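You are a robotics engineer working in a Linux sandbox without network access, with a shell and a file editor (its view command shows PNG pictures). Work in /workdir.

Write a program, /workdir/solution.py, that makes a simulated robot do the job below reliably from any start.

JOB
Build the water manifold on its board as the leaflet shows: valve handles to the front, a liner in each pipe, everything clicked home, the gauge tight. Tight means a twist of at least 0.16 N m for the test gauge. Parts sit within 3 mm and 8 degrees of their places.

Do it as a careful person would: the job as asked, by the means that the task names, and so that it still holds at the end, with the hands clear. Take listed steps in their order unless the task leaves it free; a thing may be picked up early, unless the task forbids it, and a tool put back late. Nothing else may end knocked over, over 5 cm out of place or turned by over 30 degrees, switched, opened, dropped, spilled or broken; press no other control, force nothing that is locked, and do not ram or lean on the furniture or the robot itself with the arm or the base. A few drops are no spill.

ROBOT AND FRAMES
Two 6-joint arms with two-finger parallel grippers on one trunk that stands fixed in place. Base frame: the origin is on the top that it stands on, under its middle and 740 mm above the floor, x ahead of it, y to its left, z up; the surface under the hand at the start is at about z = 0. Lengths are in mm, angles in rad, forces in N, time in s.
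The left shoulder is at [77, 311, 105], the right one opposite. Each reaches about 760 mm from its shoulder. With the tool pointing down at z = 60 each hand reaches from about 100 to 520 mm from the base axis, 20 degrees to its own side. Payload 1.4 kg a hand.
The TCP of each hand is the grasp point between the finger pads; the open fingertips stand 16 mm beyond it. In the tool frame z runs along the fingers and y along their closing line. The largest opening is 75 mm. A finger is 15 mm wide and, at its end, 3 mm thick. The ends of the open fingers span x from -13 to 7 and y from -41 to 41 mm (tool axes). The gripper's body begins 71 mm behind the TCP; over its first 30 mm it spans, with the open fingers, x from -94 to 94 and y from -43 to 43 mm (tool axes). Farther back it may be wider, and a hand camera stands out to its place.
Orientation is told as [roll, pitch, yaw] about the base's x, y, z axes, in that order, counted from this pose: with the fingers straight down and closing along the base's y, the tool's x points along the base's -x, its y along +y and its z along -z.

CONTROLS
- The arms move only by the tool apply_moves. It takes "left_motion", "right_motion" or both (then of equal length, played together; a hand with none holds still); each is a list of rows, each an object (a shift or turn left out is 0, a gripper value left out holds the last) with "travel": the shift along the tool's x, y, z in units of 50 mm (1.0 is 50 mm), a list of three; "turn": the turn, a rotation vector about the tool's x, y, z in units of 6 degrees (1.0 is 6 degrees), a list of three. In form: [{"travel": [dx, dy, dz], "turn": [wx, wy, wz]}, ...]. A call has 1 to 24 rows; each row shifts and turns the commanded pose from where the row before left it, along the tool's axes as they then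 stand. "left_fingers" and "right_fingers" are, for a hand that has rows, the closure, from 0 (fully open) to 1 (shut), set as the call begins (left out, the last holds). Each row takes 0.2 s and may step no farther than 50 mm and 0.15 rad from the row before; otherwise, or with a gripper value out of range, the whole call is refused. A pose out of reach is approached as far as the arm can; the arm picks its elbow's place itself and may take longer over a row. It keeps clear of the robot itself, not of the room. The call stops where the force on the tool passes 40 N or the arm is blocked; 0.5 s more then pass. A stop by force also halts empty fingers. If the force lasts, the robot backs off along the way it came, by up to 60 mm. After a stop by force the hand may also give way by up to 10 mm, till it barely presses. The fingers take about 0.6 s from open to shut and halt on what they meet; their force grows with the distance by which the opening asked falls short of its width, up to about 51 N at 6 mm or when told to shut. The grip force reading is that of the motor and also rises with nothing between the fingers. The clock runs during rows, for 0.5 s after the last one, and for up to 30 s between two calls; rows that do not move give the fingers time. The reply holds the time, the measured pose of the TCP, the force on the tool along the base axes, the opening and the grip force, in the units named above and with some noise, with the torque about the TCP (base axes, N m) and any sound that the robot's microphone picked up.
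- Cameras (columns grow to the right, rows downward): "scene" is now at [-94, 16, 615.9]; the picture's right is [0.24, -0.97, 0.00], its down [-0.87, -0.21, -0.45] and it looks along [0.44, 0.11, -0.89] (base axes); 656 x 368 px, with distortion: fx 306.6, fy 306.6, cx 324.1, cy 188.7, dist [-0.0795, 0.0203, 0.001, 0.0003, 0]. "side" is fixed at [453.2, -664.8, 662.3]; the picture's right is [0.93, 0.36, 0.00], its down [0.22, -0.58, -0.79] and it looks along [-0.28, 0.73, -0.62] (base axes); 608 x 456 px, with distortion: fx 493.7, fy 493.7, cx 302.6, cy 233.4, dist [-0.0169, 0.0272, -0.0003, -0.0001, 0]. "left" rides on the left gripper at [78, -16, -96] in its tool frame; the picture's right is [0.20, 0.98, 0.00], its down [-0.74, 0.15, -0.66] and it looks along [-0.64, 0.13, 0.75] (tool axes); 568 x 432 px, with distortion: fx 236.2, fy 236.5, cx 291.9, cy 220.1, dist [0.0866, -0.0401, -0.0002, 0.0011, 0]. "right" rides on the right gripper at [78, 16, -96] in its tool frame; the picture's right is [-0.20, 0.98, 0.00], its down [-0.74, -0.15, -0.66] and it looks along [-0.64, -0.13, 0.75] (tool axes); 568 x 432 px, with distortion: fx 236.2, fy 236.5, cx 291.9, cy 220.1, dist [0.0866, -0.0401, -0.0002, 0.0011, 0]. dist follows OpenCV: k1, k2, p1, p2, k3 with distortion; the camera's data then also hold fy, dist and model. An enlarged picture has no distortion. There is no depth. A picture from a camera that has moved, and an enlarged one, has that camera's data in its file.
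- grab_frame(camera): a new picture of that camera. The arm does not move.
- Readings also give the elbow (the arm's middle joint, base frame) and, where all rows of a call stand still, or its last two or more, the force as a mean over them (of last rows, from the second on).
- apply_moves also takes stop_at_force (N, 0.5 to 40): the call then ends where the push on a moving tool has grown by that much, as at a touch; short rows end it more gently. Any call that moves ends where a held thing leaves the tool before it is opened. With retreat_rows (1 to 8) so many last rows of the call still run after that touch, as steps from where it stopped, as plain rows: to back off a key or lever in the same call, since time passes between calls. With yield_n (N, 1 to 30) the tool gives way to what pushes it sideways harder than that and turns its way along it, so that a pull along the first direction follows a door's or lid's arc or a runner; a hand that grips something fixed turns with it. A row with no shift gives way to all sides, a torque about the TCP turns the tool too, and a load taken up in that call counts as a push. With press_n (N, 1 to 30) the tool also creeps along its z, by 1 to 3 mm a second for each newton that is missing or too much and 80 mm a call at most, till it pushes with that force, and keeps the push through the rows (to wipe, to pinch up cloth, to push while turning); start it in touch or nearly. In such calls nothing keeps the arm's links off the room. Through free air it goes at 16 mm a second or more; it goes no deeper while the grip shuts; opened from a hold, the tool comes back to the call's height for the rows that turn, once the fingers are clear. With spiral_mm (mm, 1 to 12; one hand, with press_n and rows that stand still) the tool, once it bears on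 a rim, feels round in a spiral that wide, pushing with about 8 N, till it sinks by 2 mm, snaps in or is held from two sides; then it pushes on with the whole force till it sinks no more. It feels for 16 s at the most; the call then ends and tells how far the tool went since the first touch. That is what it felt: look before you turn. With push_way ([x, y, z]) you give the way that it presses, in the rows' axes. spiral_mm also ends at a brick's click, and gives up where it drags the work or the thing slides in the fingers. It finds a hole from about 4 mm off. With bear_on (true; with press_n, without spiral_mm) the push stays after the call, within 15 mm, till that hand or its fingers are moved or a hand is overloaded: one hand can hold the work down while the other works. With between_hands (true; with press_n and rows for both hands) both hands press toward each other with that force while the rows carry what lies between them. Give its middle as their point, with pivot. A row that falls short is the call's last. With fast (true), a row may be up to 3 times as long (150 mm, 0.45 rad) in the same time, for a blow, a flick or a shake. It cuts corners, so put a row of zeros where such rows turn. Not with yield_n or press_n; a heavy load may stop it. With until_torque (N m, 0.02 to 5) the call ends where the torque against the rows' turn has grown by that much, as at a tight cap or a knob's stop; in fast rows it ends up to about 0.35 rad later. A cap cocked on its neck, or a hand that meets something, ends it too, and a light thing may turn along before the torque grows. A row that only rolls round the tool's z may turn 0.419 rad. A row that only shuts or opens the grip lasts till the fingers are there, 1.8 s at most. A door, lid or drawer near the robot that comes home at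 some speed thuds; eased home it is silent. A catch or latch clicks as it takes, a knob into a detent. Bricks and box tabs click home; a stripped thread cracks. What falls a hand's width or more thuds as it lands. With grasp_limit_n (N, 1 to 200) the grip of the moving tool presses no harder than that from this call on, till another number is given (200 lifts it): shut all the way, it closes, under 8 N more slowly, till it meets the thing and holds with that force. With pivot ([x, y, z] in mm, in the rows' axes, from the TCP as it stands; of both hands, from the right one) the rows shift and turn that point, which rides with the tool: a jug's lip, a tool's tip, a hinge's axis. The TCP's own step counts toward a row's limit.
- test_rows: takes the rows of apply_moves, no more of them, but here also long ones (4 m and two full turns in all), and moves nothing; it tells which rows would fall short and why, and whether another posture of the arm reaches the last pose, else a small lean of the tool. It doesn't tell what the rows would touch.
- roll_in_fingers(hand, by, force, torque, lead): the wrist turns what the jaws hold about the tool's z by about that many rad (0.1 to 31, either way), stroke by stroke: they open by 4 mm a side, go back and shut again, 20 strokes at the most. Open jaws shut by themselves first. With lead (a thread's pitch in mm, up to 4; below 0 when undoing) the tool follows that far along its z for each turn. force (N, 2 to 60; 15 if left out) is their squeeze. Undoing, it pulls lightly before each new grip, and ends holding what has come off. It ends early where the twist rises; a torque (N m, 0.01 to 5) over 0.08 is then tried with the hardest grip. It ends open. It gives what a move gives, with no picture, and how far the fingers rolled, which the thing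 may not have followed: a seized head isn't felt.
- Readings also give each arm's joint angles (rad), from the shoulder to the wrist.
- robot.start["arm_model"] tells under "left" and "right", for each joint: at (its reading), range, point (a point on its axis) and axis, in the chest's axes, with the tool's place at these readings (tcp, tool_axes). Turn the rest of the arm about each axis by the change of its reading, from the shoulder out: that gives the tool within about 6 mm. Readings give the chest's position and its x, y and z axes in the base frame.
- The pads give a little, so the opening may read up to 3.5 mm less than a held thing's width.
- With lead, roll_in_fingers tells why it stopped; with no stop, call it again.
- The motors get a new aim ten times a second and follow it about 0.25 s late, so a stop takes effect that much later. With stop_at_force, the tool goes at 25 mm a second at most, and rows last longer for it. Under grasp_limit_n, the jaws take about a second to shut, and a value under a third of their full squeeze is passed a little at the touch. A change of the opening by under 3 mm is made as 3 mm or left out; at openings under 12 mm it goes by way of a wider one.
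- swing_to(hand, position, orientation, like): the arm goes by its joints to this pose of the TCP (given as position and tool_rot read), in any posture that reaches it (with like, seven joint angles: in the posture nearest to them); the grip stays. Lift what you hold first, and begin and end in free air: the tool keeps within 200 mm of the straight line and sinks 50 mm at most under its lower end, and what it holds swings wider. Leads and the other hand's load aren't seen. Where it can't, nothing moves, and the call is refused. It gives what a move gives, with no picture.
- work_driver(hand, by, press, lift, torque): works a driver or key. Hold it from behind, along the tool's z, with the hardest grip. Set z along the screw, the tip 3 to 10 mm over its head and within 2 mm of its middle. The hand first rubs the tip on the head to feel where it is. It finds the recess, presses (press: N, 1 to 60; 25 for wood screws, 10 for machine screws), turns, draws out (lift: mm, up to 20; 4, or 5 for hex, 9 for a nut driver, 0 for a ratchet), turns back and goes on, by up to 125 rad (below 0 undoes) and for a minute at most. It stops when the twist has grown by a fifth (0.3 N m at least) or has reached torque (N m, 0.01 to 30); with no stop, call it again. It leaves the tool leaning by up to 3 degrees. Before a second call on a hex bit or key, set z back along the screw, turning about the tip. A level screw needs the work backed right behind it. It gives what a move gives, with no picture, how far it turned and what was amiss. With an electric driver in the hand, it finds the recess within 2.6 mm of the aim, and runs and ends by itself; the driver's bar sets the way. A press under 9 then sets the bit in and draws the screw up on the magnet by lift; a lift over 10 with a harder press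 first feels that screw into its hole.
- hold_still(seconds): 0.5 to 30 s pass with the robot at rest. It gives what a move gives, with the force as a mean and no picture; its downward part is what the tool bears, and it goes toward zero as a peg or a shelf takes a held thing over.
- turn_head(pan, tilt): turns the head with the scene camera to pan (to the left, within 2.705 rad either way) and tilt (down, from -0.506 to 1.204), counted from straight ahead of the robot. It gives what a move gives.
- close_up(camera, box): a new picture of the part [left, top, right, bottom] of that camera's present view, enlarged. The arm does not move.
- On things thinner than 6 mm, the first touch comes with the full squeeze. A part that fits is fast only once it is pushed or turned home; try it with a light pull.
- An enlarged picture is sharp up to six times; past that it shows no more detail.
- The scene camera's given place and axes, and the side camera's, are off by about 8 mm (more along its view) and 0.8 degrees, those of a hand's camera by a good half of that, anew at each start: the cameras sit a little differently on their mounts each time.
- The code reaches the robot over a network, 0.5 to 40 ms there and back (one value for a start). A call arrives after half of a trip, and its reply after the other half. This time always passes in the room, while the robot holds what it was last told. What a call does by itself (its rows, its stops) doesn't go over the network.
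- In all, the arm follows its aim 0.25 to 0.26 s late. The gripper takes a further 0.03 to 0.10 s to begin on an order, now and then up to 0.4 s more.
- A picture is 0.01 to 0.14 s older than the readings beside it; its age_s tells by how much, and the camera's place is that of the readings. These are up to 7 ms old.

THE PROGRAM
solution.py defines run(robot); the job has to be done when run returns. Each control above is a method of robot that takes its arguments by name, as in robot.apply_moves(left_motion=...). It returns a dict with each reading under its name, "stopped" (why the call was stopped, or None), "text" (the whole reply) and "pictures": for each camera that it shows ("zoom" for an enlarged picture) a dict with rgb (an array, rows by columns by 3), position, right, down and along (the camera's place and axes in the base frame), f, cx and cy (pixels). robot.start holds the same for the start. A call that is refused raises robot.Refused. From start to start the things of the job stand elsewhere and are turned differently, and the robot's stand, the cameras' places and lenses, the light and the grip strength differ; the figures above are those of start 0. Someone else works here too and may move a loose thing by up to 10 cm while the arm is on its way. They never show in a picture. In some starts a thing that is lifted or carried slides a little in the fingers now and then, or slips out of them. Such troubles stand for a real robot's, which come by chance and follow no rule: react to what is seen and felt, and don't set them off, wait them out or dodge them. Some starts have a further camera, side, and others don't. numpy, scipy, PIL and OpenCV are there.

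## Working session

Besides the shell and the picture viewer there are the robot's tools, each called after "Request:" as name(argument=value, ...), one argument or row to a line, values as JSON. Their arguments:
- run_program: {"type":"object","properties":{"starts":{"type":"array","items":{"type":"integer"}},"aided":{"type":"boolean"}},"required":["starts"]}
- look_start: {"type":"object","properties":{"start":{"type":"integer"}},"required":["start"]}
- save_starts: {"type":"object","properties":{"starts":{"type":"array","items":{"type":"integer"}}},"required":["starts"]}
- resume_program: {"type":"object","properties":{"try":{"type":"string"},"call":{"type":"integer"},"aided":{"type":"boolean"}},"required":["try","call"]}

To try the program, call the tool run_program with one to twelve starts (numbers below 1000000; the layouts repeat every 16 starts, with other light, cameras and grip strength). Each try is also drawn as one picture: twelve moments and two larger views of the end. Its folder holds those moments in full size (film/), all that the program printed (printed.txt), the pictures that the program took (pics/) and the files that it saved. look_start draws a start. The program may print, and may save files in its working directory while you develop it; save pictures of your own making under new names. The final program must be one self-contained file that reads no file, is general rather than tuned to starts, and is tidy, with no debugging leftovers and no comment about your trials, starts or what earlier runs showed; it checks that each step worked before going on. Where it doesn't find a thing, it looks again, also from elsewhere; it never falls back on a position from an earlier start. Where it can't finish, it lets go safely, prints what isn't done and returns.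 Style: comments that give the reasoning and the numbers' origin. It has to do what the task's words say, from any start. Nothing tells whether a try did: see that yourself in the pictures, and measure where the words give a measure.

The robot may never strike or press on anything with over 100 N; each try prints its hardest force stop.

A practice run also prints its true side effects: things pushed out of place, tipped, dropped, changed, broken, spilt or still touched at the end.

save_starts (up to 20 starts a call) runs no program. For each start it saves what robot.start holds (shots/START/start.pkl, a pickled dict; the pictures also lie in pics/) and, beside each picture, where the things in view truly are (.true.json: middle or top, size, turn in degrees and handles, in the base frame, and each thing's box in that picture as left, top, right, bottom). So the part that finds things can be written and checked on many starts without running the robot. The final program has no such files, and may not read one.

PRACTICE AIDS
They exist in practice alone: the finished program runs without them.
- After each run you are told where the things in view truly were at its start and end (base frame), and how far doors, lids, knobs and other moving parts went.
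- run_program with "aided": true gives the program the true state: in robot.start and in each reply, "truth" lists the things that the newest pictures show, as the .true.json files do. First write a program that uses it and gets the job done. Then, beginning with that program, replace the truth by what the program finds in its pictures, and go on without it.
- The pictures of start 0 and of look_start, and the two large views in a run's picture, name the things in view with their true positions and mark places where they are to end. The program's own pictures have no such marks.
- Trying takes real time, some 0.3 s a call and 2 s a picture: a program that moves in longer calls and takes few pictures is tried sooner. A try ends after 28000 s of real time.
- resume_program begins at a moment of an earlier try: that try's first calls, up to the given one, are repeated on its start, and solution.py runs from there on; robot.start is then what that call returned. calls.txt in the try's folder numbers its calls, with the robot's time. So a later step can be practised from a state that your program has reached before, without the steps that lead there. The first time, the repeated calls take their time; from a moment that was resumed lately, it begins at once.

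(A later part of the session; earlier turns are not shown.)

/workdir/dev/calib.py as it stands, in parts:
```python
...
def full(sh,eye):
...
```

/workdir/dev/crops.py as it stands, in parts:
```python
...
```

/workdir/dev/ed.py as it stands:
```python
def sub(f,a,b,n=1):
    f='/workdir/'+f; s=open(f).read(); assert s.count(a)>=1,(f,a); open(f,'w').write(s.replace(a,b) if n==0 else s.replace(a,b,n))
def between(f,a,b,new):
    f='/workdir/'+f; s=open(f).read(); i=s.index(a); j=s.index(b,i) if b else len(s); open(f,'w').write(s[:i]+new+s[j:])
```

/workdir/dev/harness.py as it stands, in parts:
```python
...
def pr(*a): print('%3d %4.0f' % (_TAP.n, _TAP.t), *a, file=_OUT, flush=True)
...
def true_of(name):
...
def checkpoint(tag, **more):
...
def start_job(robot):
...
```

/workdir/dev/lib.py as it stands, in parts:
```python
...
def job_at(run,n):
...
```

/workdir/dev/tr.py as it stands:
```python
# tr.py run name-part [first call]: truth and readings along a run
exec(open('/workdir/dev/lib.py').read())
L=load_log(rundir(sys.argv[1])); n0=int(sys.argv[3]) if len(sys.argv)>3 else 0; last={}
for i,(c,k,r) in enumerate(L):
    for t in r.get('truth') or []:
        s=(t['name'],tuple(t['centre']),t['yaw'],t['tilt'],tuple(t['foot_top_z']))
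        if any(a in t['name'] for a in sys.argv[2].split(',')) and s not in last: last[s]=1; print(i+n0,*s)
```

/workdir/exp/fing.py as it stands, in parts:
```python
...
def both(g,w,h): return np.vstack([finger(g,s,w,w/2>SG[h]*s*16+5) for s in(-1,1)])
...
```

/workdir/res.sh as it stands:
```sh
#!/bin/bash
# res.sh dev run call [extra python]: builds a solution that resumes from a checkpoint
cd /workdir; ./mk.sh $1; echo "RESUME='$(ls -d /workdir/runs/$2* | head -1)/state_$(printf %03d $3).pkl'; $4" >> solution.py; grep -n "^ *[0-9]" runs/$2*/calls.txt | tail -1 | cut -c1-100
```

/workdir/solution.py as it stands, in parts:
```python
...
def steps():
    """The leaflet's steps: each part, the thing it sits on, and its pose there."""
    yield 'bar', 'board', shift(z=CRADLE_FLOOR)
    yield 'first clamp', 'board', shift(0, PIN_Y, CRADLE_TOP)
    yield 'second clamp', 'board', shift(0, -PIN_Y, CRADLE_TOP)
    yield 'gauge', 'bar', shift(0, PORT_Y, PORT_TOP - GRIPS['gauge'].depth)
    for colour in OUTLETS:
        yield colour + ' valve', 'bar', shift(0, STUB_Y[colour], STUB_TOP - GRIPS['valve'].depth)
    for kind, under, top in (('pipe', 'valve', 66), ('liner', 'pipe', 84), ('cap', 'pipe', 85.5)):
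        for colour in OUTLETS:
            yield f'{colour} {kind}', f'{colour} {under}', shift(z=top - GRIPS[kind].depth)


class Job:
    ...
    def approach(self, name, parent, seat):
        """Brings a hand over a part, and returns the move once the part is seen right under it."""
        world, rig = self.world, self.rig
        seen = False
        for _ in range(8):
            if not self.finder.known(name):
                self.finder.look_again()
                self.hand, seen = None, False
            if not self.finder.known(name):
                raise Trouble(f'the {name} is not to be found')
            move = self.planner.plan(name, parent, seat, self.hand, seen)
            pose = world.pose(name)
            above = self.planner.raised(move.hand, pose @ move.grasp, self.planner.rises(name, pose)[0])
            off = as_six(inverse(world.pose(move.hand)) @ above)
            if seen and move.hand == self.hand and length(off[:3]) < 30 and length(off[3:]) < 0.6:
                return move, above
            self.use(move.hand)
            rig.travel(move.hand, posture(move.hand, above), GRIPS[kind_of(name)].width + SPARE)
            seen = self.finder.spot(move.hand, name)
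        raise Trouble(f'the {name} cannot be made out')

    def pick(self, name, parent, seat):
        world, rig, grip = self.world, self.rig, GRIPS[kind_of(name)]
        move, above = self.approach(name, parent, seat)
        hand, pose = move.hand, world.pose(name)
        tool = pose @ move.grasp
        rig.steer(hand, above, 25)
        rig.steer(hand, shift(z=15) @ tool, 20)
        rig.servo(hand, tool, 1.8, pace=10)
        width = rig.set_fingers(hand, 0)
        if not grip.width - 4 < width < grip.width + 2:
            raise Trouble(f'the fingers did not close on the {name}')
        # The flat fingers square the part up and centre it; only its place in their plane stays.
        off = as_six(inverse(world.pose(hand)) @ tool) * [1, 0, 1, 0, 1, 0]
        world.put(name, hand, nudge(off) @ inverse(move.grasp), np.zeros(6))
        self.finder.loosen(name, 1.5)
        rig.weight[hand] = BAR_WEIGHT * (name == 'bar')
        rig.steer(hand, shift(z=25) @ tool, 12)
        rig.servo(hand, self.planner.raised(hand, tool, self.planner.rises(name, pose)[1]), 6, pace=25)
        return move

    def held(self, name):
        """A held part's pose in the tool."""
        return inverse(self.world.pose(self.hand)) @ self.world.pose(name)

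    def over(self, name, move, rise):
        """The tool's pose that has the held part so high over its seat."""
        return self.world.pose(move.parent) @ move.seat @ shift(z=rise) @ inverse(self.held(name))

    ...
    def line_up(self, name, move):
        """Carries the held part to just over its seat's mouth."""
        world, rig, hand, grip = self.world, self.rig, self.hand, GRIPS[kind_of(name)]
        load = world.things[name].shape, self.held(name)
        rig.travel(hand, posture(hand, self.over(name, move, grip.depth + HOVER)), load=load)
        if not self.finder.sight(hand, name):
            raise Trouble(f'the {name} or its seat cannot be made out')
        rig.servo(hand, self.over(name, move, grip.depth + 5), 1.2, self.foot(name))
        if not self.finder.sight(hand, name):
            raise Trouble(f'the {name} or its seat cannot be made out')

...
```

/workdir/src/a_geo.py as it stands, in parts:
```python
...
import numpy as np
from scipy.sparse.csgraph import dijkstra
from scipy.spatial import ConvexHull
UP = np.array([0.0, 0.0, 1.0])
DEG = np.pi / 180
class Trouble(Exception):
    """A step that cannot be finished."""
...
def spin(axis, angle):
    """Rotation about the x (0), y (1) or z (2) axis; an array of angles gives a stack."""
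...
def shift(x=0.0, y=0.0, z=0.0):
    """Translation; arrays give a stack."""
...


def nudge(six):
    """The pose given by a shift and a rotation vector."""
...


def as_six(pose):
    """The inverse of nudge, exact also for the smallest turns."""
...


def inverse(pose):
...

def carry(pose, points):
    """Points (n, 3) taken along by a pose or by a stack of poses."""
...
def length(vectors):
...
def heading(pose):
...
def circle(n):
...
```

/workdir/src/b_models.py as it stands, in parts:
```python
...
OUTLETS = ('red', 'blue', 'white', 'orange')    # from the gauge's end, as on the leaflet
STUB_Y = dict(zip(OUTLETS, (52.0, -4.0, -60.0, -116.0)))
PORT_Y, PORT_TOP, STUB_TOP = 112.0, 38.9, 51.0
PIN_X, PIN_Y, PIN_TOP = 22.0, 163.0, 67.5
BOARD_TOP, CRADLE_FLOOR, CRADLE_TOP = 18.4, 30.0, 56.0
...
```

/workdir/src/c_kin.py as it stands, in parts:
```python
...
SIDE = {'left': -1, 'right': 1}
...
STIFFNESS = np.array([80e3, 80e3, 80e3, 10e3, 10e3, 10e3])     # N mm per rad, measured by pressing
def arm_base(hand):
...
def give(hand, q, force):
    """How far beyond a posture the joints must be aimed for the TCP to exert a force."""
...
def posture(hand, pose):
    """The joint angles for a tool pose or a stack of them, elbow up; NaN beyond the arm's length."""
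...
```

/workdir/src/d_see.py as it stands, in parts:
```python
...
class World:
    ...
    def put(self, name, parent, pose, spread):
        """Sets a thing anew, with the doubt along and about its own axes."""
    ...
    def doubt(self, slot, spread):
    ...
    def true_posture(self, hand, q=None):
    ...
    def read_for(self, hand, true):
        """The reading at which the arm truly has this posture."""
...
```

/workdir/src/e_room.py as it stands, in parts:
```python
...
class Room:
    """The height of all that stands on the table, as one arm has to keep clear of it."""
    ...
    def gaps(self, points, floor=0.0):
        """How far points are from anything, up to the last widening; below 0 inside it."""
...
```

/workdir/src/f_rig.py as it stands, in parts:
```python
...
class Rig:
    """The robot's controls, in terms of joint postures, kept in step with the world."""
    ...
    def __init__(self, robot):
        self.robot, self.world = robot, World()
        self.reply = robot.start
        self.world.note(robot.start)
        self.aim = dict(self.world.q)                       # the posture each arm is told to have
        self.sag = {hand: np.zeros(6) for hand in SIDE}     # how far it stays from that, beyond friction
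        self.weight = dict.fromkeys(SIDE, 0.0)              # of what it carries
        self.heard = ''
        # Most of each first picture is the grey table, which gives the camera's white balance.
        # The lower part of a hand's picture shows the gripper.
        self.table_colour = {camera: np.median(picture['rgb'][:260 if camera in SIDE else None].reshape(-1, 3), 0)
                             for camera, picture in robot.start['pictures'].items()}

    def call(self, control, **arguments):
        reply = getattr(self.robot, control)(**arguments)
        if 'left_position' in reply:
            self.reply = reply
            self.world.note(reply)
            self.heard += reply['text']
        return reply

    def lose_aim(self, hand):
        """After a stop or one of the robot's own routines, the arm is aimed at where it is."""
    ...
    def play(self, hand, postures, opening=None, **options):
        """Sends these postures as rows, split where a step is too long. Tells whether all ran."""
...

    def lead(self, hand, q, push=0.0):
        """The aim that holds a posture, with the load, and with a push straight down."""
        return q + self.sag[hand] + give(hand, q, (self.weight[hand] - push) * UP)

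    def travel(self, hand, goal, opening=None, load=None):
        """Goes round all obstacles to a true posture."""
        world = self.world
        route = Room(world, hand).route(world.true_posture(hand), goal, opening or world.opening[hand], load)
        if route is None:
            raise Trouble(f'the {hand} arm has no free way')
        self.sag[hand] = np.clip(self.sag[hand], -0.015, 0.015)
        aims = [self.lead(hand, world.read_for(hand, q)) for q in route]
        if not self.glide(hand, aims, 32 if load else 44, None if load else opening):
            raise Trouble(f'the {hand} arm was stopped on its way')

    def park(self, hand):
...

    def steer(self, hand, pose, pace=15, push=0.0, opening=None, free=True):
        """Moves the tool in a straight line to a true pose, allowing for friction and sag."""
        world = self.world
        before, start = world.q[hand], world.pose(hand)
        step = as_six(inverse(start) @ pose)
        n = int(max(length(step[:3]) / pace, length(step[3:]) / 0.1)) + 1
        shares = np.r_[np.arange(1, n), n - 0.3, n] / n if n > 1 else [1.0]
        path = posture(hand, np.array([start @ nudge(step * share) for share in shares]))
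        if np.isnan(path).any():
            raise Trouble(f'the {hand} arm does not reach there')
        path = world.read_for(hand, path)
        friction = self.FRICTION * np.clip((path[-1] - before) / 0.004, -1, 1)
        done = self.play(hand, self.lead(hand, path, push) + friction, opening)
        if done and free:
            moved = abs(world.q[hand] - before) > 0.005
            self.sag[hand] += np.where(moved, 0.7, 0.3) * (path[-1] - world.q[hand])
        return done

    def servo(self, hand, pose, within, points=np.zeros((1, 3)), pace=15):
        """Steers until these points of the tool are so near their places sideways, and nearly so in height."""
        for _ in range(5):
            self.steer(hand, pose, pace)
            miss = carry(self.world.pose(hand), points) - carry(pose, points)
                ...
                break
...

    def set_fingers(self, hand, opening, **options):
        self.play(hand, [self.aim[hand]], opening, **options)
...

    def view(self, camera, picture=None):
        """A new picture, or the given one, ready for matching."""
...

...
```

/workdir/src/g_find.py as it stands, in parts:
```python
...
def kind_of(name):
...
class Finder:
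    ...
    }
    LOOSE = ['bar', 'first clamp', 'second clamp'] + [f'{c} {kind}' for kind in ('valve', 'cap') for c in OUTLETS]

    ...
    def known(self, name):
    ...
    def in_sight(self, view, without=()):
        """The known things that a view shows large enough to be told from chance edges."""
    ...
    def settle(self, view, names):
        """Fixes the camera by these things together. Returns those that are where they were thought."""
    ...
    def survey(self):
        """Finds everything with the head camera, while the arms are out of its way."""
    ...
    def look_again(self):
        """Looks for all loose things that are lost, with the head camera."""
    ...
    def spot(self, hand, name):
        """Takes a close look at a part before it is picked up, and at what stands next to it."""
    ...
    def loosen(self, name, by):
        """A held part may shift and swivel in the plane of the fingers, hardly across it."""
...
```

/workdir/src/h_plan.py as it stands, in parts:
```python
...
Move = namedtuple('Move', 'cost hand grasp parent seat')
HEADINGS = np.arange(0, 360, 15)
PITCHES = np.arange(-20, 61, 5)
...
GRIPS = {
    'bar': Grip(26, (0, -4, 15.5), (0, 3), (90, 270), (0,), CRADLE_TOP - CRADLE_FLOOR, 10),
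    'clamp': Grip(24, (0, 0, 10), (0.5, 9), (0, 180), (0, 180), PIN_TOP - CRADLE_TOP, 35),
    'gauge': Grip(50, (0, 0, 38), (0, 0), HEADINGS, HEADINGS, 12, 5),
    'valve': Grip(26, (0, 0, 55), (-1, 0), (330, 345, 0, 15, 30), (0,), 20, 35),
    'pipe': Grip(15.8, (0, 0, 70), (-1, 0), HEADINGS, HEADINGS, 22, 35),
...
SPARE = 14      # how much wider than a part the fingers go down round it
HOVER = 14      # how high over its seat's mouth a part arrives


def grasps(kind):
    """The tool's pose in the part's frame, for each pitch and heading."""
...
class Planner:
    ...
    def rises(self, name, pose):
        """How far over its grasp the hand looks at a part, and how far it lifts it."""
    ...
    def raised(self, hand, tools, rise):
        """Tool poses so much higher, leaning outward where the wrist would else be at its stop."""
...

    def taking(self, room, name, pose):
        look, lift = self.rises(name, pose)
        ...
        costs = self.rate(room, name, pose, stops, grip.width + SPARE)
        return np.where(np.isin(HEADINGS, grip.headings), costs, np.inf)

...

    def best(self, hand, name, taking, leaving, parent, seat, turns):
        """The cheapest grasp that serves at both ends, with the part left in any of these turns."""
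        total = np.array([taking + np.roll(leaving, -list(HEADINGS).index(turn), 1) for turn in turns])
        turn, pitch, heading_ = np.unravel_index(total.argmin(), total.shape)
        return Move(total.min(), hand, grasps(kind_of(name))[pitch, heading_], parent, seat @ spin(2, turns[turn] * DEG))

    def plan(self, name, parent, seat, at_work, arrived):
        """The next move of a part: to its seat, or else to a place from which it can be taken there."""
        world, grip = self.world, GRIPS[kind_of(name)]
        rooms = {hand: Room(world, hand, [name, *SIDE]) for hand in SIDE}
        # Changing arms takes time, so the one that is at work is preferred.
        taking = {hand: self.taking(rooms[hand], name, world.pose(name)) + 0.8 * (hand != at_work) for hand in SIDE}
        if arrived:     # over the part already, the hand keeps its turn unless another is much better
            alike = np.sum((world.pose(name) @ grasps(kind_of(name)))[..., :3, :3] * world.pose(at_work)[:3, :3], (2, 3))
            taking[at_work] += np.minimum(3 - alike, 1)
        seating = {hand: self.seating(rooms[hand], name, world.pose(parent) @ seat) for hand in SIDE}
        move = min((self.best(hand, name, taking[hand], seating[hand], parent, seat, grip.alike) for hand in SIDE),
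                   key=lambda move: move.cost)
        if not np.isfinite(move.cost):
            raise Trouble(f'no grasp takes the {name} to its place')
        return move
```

```bash
cd /workdir && export OMP_NUM_THREADS=1
python3 - <<'E'
exec(open('/workdir/dev/ed.py').read())
f='src/f_rig.py'
sub(f,"        self.heard = ''\n","        self.snaps = 0      # how many were heard, less the pops of parts that came loose again\n")
sub(f,"""            self.heard += reply['text']
        return reply
""","""            heard = ' '.join(line for line in reply['text'].splitlines() if line.startswith('heard'))
            self.snaps += ('snap' in heard or 'click' in heard) - ('pop' in heard)
            for name, thing in self.world.things.items():
                if thing.slot and thing.parent in SIDE and self.world.opening[thing.parent] < GRIPS[kind_of(name)].width - 5:
                    self.lose_aim(thing.parent)
                    self.weight[thing.parent], thing.parent = 0.0, None
                    raise Trouble(f'the {name} slipped out of the fingers')
        return reply
""")
between(f,"    def lead(self","    def travel(",'''    def lead(self, hand, q, push=0.0):
        """The aim that holds a posture, with the load, and with a push straight down."""
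        return q + self.sag[hand] + give(hand, self.world.true_posture(hand, q), (self.weight[hand] - push) * UP)

''')
between(f,"    def steer(self","    def servo(",'''    def postures(self, hand, poses):
        """The readings at which the tool truly has these poses."""
        true = posture(hand, poses)
        if np.isnan(true).any():
            raise Trouble(f'the {hand} arm does not reach there')
        return self.world.read_for(hand, true)

    def follow(self, hand, poses, push=0.0):
        """Takes the tool through true poses, each joint aimed ahead by its friction. Returns their lag."""
        path = self.postures(hand, poses)
        ways = path - np.vstack([self.world.q[hand]] * 3 + [path])[:-3]
        if not self.play(hand, self.lead(hand, path, push) + self.FRICTION * np.clip(ways / 0.004, -1, 1)):
            raise Trouble(f'the {hand} arm was stopped')
        return path[-1] - self.world.q[hand]

    def steer(self, hand, pose, pace=15, free=True):
        """Moves the tool in a straight line. In free air, what it misses by is learned as sag."""
        before, start = self.world.q[hand], self.world.pose(hand)
        step = as_six(inverse(start) @ pose)
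        n = int(max(length(step[:3]) / pace, length(step[3:]) / 0.1)) + 1
        shares = np.r_[np.arange(1, n), n - 0.3, n] / n if n > 1 else [1.0]
        lag = self.follow(hand, np.array([start @ nudge(step * share) for share in shares]))
        if free:
            self.sag[hand] += np.where(abs(self.world.q[hand] - before) > 0.005, 0.7, 0.3) * lag

''')
between(f,"    def set_fingers(","    def view(",'''    def set_fingers(self, hand, opening, squeeze=200):
        self.play(hand, [self.aim[hand]], opening, grasp_limit_n=squeeze)
        return self.world.opening[hand]

    def press(self, hand, pose):
        """Pushes down toward a pose in steps of 5 N till a snap is heard, and eases off. Tells whether it was."""
        q, snaps, push = self.postures(hand, pose), self.snaps, 0
        # The robot itself stops at a reading of 40 N, so the last steps are smaller.
        while self.snaps <= snaps and push < 60 and length(self.reply[hand + '_force']) < 38.5:
            step = 5 if length(self.reply[hand + '_force']) < 32 else 2
            push += step
            if not self.play(hand, [self.lead(hand, q, push - step / 2), self.lead(hand, q, push)]):
                return self.snaps > snaps
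        self.play(hand, [self.lead(hand, q, rest) for rest in np.linspace(push, 1.5, 5)[1:]])
        return self.snaps > snaps

''')
f='src/h_plan.py'
sub(f,"HEADINGS, HEADINGS, 12, 5),","HEADINGS, HEADINGS, 10.5, 5),")
between(f,"    def best(self",None,'''    def best(self, hand, name, taking, leaving, parent, seat, turns):
        """The cheapest grasp that serves at both ends, with the part left in any of these turns."""
        total = np.array([taking + np.roll(leaving, -list(HEADINGS).index(turn), 1) for turn in turns])
        turn, pitch, heading_ = np.unravel_index(total.argmin(), total.shape)
        return Move(total.min(), hand, grasps(kind_of(name))[pitch, heading_], parent, seat @ spin(2, turns[turn] * DEG))

    def resting_places(self, room):
        """A few places on the table with free room round them, the best for both arms first."""
        x, y = np.meshgrid(np.arange(130, 400, 10.0), np.arange(-450, 450, 10.0))
        places = np.c_[x.ravel(), y.ravel(), np.full(x.size, 30.0)]
        free = room.gaps(places[:, None] + np.vstack([20 * circle(6), 45 * circle(12)]) - [0, 0, 20], -30).min(1)
        reach = np.array([length(places[:, :2] - arm_base(hand)[:2, 3]) for hand in SIDE])
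        costs = np.where((free > 0) & (reach.min(0) > 190), reach.max(0) - 4 * free, np.inf)
        for _ in range(4):
            place = places[costs.argmin()]
            if np.isfinite(costs.min()):
                yield shift(*place[:2])
            costs[length(places - place) < 70] = np.inf

    def plan(self, name, parent, seat, at_work, arrived):
        """The next move of a part: to its seat, or else to a place from which it can be taken there."""
        world, grip = self.world, GRIPS[kind_of(name)]
        rooms = {hand: Room(world, hand, [name, *SIDE]) for hand in SIDE}
        # Changing arms takes time, so the one that is at work is preferred.
        taking = {hand: self.taking(rooms[hand], name, world.pose(name)) + 0.8 * (hand != at_work) for hand in SIDE}
        if arrived:     # over the part already, the hand keeps its turn unless another is much better
            alike = np.sum((world.pose(name) @ grasps(kind_of(name)))[..., :3, :3] * world.pose(at_work)[:3, :3], (2, 3))
            taking[at_work] += np.minimum(3 - alike, 1)
        seating = {hand: self.seating(rooms[hand], name, world.pose(parent) @ seat) for hand in SIDE}
        moves = [self.best(hand, name, taking[hand], seating[hand], parent, seat, grip.alike) for hand in SIDE]
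        if min(moves).cost > DETOUR:
            for place in self.resting_places(rooms['left']):
                there = {hand: self.taking(rooms[hand], name, place, HEADINGS) for hand in SIDE}
                for turn in HEADINGS[::2] if len(grip.alike) < 3 else (0,):
                    pose = place @ spin(2, turn * DEG)
                    allowed = np.where(np.isin(HEADINGS, grip.headings), 0, np.inf)
                    onward = min(self.best(hand, name, np.roll(there[hand], -list(HEADINGS).index(turn), 1) + allowed,
                                           seating[hand], parent, seat, grip.alike).cost for hand in SIDE)
                    for hand in SIDE:
                        move = self.best(hand, name, taking[hand], there[hand], 'table', place,
                                         (turn,) if len(grip.alike) < 3 else grip.alike)
                        moves.append(move._replace(cost=move.cost + onward + DETOUR))
        move = min(moves, key=lambda move: move.cost)
        if not np.isfinite(move.cost):
            raise Trouble(f'no grasp takes the {name} to its place')
        return move
''')
sub(f,"                    pose = place @ spin(2, turn * DEG)\n","")
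sub(f,"if min(moves).cost > DETOUR:","if min(move.cost for move in moves) > DETOUR + 2:")
sub(f,"def taking(self, room, name, pose):","def taking(self, room, name, pose, headings=None):")
sub(f,"np.isin(HEADINGS, grip.headings), costs, np.inf)","np.isin(HEADINGS, grip.headings if headings is None else headings), costs, np.inf)")
sub(f,"HOVER = 14      # how high over its seat's mouth a part arrives\n","HOVER = 14      # how high over its seat's mouth a part arrives\nDETOUR = 4      # the cost of setting a part down on its way\n")
E
cat > src/i_job.py <<'E'


# ---------------------------------------------------------------------------------------------
# The job
# ---------------------------------------------------------------------------------------------

BAR_WEIGHT = 6.5


def steps():
    """The leaflet's steps: each part, the thing it sits on, and its pose there."""
    yield 'bar', 'board', shift(z=CRADLE_FLOOR)
    yield 'first clamp', 'board', shift(0, PIN_Y, CRADLE_TOP)
    yield 'second clamp', 'board', shift(0, -PIN_Y, CRADLE_TOP)
    yield 'gauge', 'bar', shift(0, PORT_Y, PORT_TOP - GRIPS['gauge'].depth)
    for colour in OUTLETS:
        yield colour + ' valve', 'bar', shift(0, STUB_Y[colour], STUB_TOP - GRIPS['valve'].depth)
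    for kind, under, top in (('pipe', 'valve', 66), ('liner', 'pipe', 84), ('cap', 'pipe', 85.5)):
        for colour in OUTLETS:
            yield f'{colour} {kind}', f'{colour} {under}', shift(z=top - GRIPS[kind].depth)


class Job:
    def __init__(self, robot):
        self.rig = Rig(robot)
        self.world = self.rig.world
        self.finder, self.planner = Finder(self.rig), Planner(self.world)
        self.hand = None    # the one at work; the other is parked

    def use(self, hand):
        if self.hand not in (hand, None):
            self.rig.park(self.hand)
        self.hand = hand

    def approach(self, name, parent, seat):
        """Brings a hand over a part, and returns the move once the part is seen right under it."""
        world, rig = self.world, self.rig
        seen = False
        for _ in range(8):
            if not self.finder.known(name):
                self.finder.look_again()
                self.hand, seen = None, False
            if not self.finder.known(name):
                raise Trouble(f'the {name} is not to be found')
            move = self.planner.plan(name, parent, seat, self.hand, seen)
            pose = world.pose(name)
            above = self.planner.raised(move.hand, pose @ move.grasp, self.planner.rises(name, pose)[0])
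            off = as_six(inverse(world.pose(move.hand)) @ above)
            if seen and move.hand == self.hand and length(off[:3]) < 30 and length(off[3:]) < 0.6:
                return move, above
            self.use(move.hand)
            rig.travel(move.hand, posture(move.hand, above), GRIPS[kind_of(name)].width + SPARE)
            seen = self.finder.spot(move.hand, name)
        raise Trouble(f'the {name} cannot be made out')

    def pick(self, name, parent, seat):
        world, rig, grip = self.world, self.rig, GRIPS[kind_of(name)]
        move, above = self.approach(name, parent, seat)
        hand, pose = move.hand, world.pose(name)
        tool = pose @ move.grasp
        rig.steer(hand, above, 25)
        rig.steer(hand, shift(z=15) @ tool, 20)
        rig.servo(hand, tool, 1.0 if kind_of(name) == 'liner' else 1.8, pace=10)
        if not grip.width - 4 < rig.set_fingers(hand, 0) < grip.width + 2:
            raise Trouble(f'the fingers did not close on the {name}')
        # The flat fingers square the part up and centre it; only its place in their plane stays.
        off = as_six(inverse(world.pose(hand)) @ tool) * [1, 0, 1, 0, 1, 0]
        world.put(name, hand, nudge(off) @ inverse(move.grasp), np.zeros(6))
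        self.finder.loosen(name, 1.5)
        rig.weight[hand] = BAR_WEIGHT * (name == 'bar')
        rig.steer(hand, shift(z=25) @ tool, 12)
        rig.servo(hand, self.planner.raised(hand, tool, self.planner.rises(name, pose)[1]), 6, pace=25)
        return move

    def held(self, name):
        """A held part's pose in the tool."""
        return inverse(self.world.pose(self.hand)) @ self.world.pose(name)

    def over(self, name, move, rise):
        """The tool's pose that has the held part so high over its seat."""
        return self.world.pose(move.parent) @ move.seat @ shift(z=rise) @ inverse(self.held(name))

    def offset(self, name, move):
        """Where a part is thought to be, against its seat."""
        return as_six(inverse(self.world.pose(move.parent) @ move.seat) @ self.world.pose(name))

    def foot(self, name):
        """The lowest corners of a held part, in the tool."""
        corners = self.world.things[name].shape.corners()
        return carry(self.held(name), corners[corners[:, 2] < 2])

    def height(self, name, move):
        """How high the highest point of a held part's foot is over its seat."""
        seat = self.world.pose(move.parent) @ move.seat
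        return carry(inverse(seat) @ self.world.pose(self.hand), self.foot(name))[:, 2].max()

    def sight(self, name):
        if not self.finder.sight(self.hand, name):
            raise Trouble(f'the {name} or its seat cannot be made out')

    def bring(self, name, move, rise):
        """Carries the held part to so high over its seat, and looks at both."""
        load = self.world.things[name].shape, self.held(name)
        self.rig.travel(self.hand, posture(self.hand, self.over(name, move, rise)), load=load)
        self.sight(name)

    def enter(self, name, move):
        """Gets the held part's foot into its seat. Where it lands on the rim, it is lifted and aimed anew."""
        rig, hand, mouth = self.rig, self.hand, GRIPS[kind_of(name)].depth
        self.bring(name, move, mouth + HOVER)
        # A miss that the pictures do not show is searched for on a small circle.
        for aside in np.vstack([np.zeros((2, 3)), 1.3 * circle(6)[[0, 3, 1, 4, 2, 5]]]):
            rig.servo(hand, shift(*aside) @ self.over(name, move, mouth + 5), 1.5, self.foot(name))
            self.sight(name)
            rig.servo(hand, shift(*aside) @ self.over(name, move, mouth + 2.5), 0.6, self.foot(name))
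            for rise in (mouth - 3, mouth - 8):
                rig.steer(hand, shift(*aside) @ self.over(name, move, rise), 4, free=False)
            if name == 'bar':
                # The cradles' end walls have no lead-in: an end that lands on one is slid off it.
                for along in (0, 4, -4, 0):
                    rig.steer(hand, self.over(name, move._replace(seat=move.seat @ shift(y=along)), 14), 4, free=False)
            self.sight(name)
            if self.height(name, move) < mouth - (4.5 if name == 'bar' else 2.5):
                return
        raise Trouble(f'the {name} does not enter its seat')

    def lower(self, name, move):
        """Lowers the held part till it is home or holds the hand up."""
        for rise in np.arange(self.offset(name, move)[2] - 7, -9, -7):
            self.rig.steer(self.hand, self.over(name, move, max(rise, -4)), 4, free=False)
            if self.offset(name, move)[2] > rise + 5:
                break

    def let_go(self, name, move):
        """Opens the fingers with the arm slack, and draws the hand up and clear."""
        world, rig, hand = self.world, self.rig, self.hand
        rig.weight[hand] = 0.0
        rig.play(hand, [rig.lead(hand, world.q[hand], 0.5)] * 2)
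        world.put(name, move.parent, move.seat, (0.3, 0.3, 0.5, 0.008, 0.008, 0.1 * (kind_of(name) == 'valve')))
        rig.set_fingers(hand, GRIPS[kind_of(name)].width + 12)
        self.withdraw(name)

    def withdraw(self, name):
        world, rig, hand = self.world, self.rig, self.hand
        top = carry(world.pose(name), world.things[name].shape.corners())[:, 2].max()
        tool = world.pose(hand)
        rig.steer(hand, shift(z=12) @ tool, 8)
        rig.steer(hand, self.planner.raised(hand, tool, max(top, Room.LOOSE_TOP) + 30 - tool[2, 3]), 20)

    def screw(self, move):
        """Screws the gauge in, stroke by stroke, and tightens it."""
        world, rig, hand = self.world, self.rig, self.hand
        level = list(PITCHES).index(0)
        seat = world.pose('bar') @ move.seat
        tools = seat @ shift(z=2) @ grasps('gauge')[level]
        free = np.isfinite(self.planner.seating(Room(world, hand, ['gauge', *SIDE]), 'gauge', seat)[level])
        # A stroke goes clockwise over the longest run of headings that the arm has room for.
        joined = free & np.roll(free, 1) & (abs(np.diff(posture(hand, tools)[np.arange(-1, len(tools)), 5])) < 1)
        runs = [np.argmin(np.roll(joined, -1 - i)[::-1]) for i in range(len(tools))]
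        first, stroke = tools[np.argmax(runs)], max(runs) * 15 * DEG
        if stroke < 0.5:
            raise Trouble('there is no room to turn the gauge')

        def turn(start, end, push=0.0):
            """Turns the tool clockwise about the port. Returns the twist, by the lag of the wrist's roll."""
            angles = np.linspace(start, end, int(abs(end - start) / 0.13) + 2)[1:]
            lag = rig.follow(hand, seat @ spin(2, -angles) @ inverse(seat) @ first, push)
            return SIDE[hand] * lag[5] * STIFFNESS[5] / 1000

        def regrip(angle, squeeze):
            rig.set_fingers(hand, GRIPS['gauge'].width + 12)
            turn(angle, 0)
            rig.servo(hand, first, 1.5)
            if abs(rig.set_fingers(hand, 0, squeeze) - GRIPS['gauge'].width) > 4:
                raise Trouble('the gauge is out of its port')

        world.put('gauge', 'bar', move.seat, (0.3, 0.3, 0.5, 0.008, 0.008, 0))
        angle = (heading(first) - heading(world.pose(hand)) + 0.2) % (2 * np.pi) - 0.2
        # The thread has four turns. A grip of 8 N slips at about 0.25 N m, which ends the free run
        # gently; one of 20 N slips at about 0.55 N m, well over the twist asked for and friction.
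        for _ in range(int(6 * 2 * np.pi / stroke) + 3):
            regrip(angle, 8)
            angle = stroke
            if turn(0, stroke, 2) > 0.15:
                regrip(angle, 20)
                twists = []
                for angle in np.arange(0.1, 0.51, 0.1):
                    twists.append(turn(angle - 0.1, angle))
                if max(twists) > 0.35:
                    return
        raise Trouble('the gauge does not get tight')

    def fit(self, name, parent, seat):
        """One part, from where it lies to its seat."""
        move = self.pick(name, parent, seat)
        while move.parent == 'table':
            self.bring(name, move, 30)
            self.lower(name, move)
            self.let_go(name, move)
            self.world.doubt(self.world.things[name].slot, (2, 2, 0, 0, 0, 0))
            move = self.pick(name, parent, seat)
        self.enter(name, move)
        if name == 'gauge':
            self.screw(move)
        else:
            self.lower(name, move)
            if kind_of(name) not in ('bar', 'liner') and not self.rig.press(self.hand, self.over(name, move, 0)):
                raise Trouble(f'the {name} does not snap home')
        self.let_go(name, move)
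        return move
E
cat > dev/x4.py <<'E'
def off(name,move):
    o=_JOB.offset(name,move); return 'off %s'%((o*[1,1,1,1e3,1e3,1e3]).round(1))
def wrapm(cls,m,after):
    f=getattr(cls,m)
    def g(s,*a,**k):
        r=f(s,*a,**k); after(r,*a); return r
    setattr(cls,m,g)
_MV=[None]
wrapm(Job,'pick',lambda r,name,*a:(_MV.__setitem__(0,r),pr('picked',name,'width',_JOB.world.opening[r.hand]),checkpoint(name+' picked',move=tuple(r),name=name)))
wrapm(Job,'sight',lambda r,name:pr('sight',off(name,_MV[0]),true_of(name)))
wrapm(Job,'lower',lambda r,name,move:pr('lowered',off(name,move)))
_play=Rig.play; _PRESS=[0]
def _pl(s,hand,*a,**k):
    r=_play(s,hand,*a,**k)
    if _PRESS[0]: pr('  push',s.reply[hand+'_force'],s.reply[hand+'_wrist_torque'],(s.world.pose(hand)[:3,3]-_PRESS[0][0][:3,3]).round(1),true_of(_NAME[0]).split(' est')[0])
    return r
Rig.play=_pl; _press=Rig.press; _NAME=[None]
def _pr(s,hand,pose):
    _PRESS[0]=(pose,) if PUSHLOG else 0
    try: r=_press(s,hand,pose)
    finally: _PRESS[0]=0
    pr('pressed',r); return r
Rig.press=_pr
def after(job,name,move):
    w=job.world; v=job.rig.view(job.hand); w.doubt(w.things[name].slot,(0,0,3,0,0,0)); job.finder.settle(v,job.finder.in_sight(v)); pr('DONE',name,off(name,move),true_of(name)); checkpoint(name+' done',name=name)
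VERB=0; LAST=14; PUSHLOG=1
def run(robot):
    job,S=start_job(robot); todo=list(steps())[:LAST]
    try:
        if not S: job.finder.survey(); checkpoint('survey')
        elif 'name' in S:
            todo=todo[[t[0] for t in todo].index(S['name'])+('move' not in S):]
            if 'move' in S:
                def once(*a): del job.pick; _MV[0]=Move(*S['move']); return _MV[0]
                job.pick=once
        for st in todo: _NAME[0]=st[0]; after(job,st[0],job.fit(*st))
    except Exception: pr(traceback.format_exc())
E
sed -i 's/^from scipy.sparse.csgraph/from scipy.sparse.csgraph/' src/a_geo.py; ./mk.sh x4
cat > dev/t14.py <<'E'
exec(open('/workdir/dev/lib.py').read())
job,S,L=job_at('013',118); w=job.world; P=job.planner; hand='left'
level=list(PITCHES).index(0); seat=w.pose('bar')@list(steps())[3][2]; tools=seat@shift(z=2)@grasps('gauge')[level]
free=np.isfinite(P.seating(Room(w,hand,['gauge',*SIDE]),'gauge',seat)[level])
joined = free & np.roll(free, 1) & (abs(np.diff(posture(hand, tools)[np.arange(-1, len(tools)), 5])) < 1)
runs = [np.argmin(np.roll(joined, -1 - i)[::-1]) for i in range(len(tools))]; print(free*1,joined*1,np.array(runs))
t=time.time(); print([p[:2,3] for p in P.resting_places(Room(w,hand,list(SIDE)))],time.time()-t)
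DETOUR=-5; t=time.time(); print(P.plan(*list(steps())[4],'left',False),time.time()-t)
E
python3 dev/t14.py
```

```text
[1 1 1 1 1 1 1 1 0 0 0 0 0 0 0 1 1 1 1 1 1 1 1 1] [1 1 1 1 1 1 1 1 0 0 0 0 0 0 0 0 1 1 1 1 1 1 1 1] [ 9 10 11 12 13 14 15 16  0  0  0  0  0  0  0  0  1  2  3  4  5  6  7  8]
[array([130.,  10.]), array([140., -60.]), array([130.,  80.]), array([ 180., -120.])] 0.026245832443237305
Move(cost=np.float64(-4.669701768464182), hand='left', grasp=array([[-0.966, -0.259,  0.   , -0.966],
       [-0.259,  0.966,  0.   , -0.259],
       [-0.   ,  0.   , -1.   , 55.   ],
       [ 0.   ,  0.   ,  0.   ,  1.   ]]), parent='table', seat=array([[ -0.,   1.,   0., 130.],
       [ -1.,  -0.,   0.,  10.],
       [  0.,   0.,   1.,   0.],
       [  0.,   0.,   0.,   1.]])) 0.7121224403381348
```

```bash
cd /workdir; ls; wc -l src/*.py dev/*.py; ls runs | tail -5; cat mk.sh res.sh
```

```text
__pycache__
dev
exp
kin.py
mk.sh
mont.py
out.txt
pics
res.sh
runs
shots
solution.py
src
start0
tl.py
view
   249 src/a_geo.py
   210 src/b_models.py
    90 src/c_kin.py
   430 src/d_see.py
   115 src/e_room.py
   169 src/f_rig.py
   213 src/g_find.py
   140 src/h_plan.py
   210 src/i_job.py
    80 dev/calib.py
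     5 dev/calib_par.py
     6 dev/cd.py
    16 dev/crops.py
     4 dev/ed.py
    87 dev/harness.py
    68 dev/lib.py
    22 dev/mksnap.py
    14 dev/show.py
     9 dev/snap.py
    22 dev/t1.py
    11 dev/t10.py
     5 dev/t11.py
    13 dev/t12.py
     6 dev/t13.py
     8 dev/t14.py
    27 dev/t2.py
    36 dev/t3.py
    21 dev/t4.py
    20 dev/t5.py
    20 dev/t6.py
    26 dev/t7.py
    31 dev/t8.py
    32 dev/t9.py
     7 dev/tr.py
    23 dev/x1.py
    19 dev/x2.py
    89 dev/x3.py
    37 dev/x4.py
  2590 total
011_start0
012_start0
013_start0
014_start0
015_start0
#!/bin/bash
# mk.sh [dev file]: builds solution.py; with a dev file the harness is appended
cd /workdir; if [ -n "$1" ]; then cat src/*.py dev/harness.py dev/$1.py > solution.py; else cat src/*.py > solution.py; fi; python3 -m py_compile solution.py
#!/bin/bash
# res.sh dev run call [extra python]: builds a solution that resumes from a checkpoint
cd /workdir; ./mk.sh $1; echo "RESUME='$(ls -d /workdir/runs/$2* | head -1)/state_$(printf %03d $3).pkl'; $4" >> solution.py; grep -n "^ *[0-9]" runs/$2*/calls.txt | tail -1 | cut -c1-100
```

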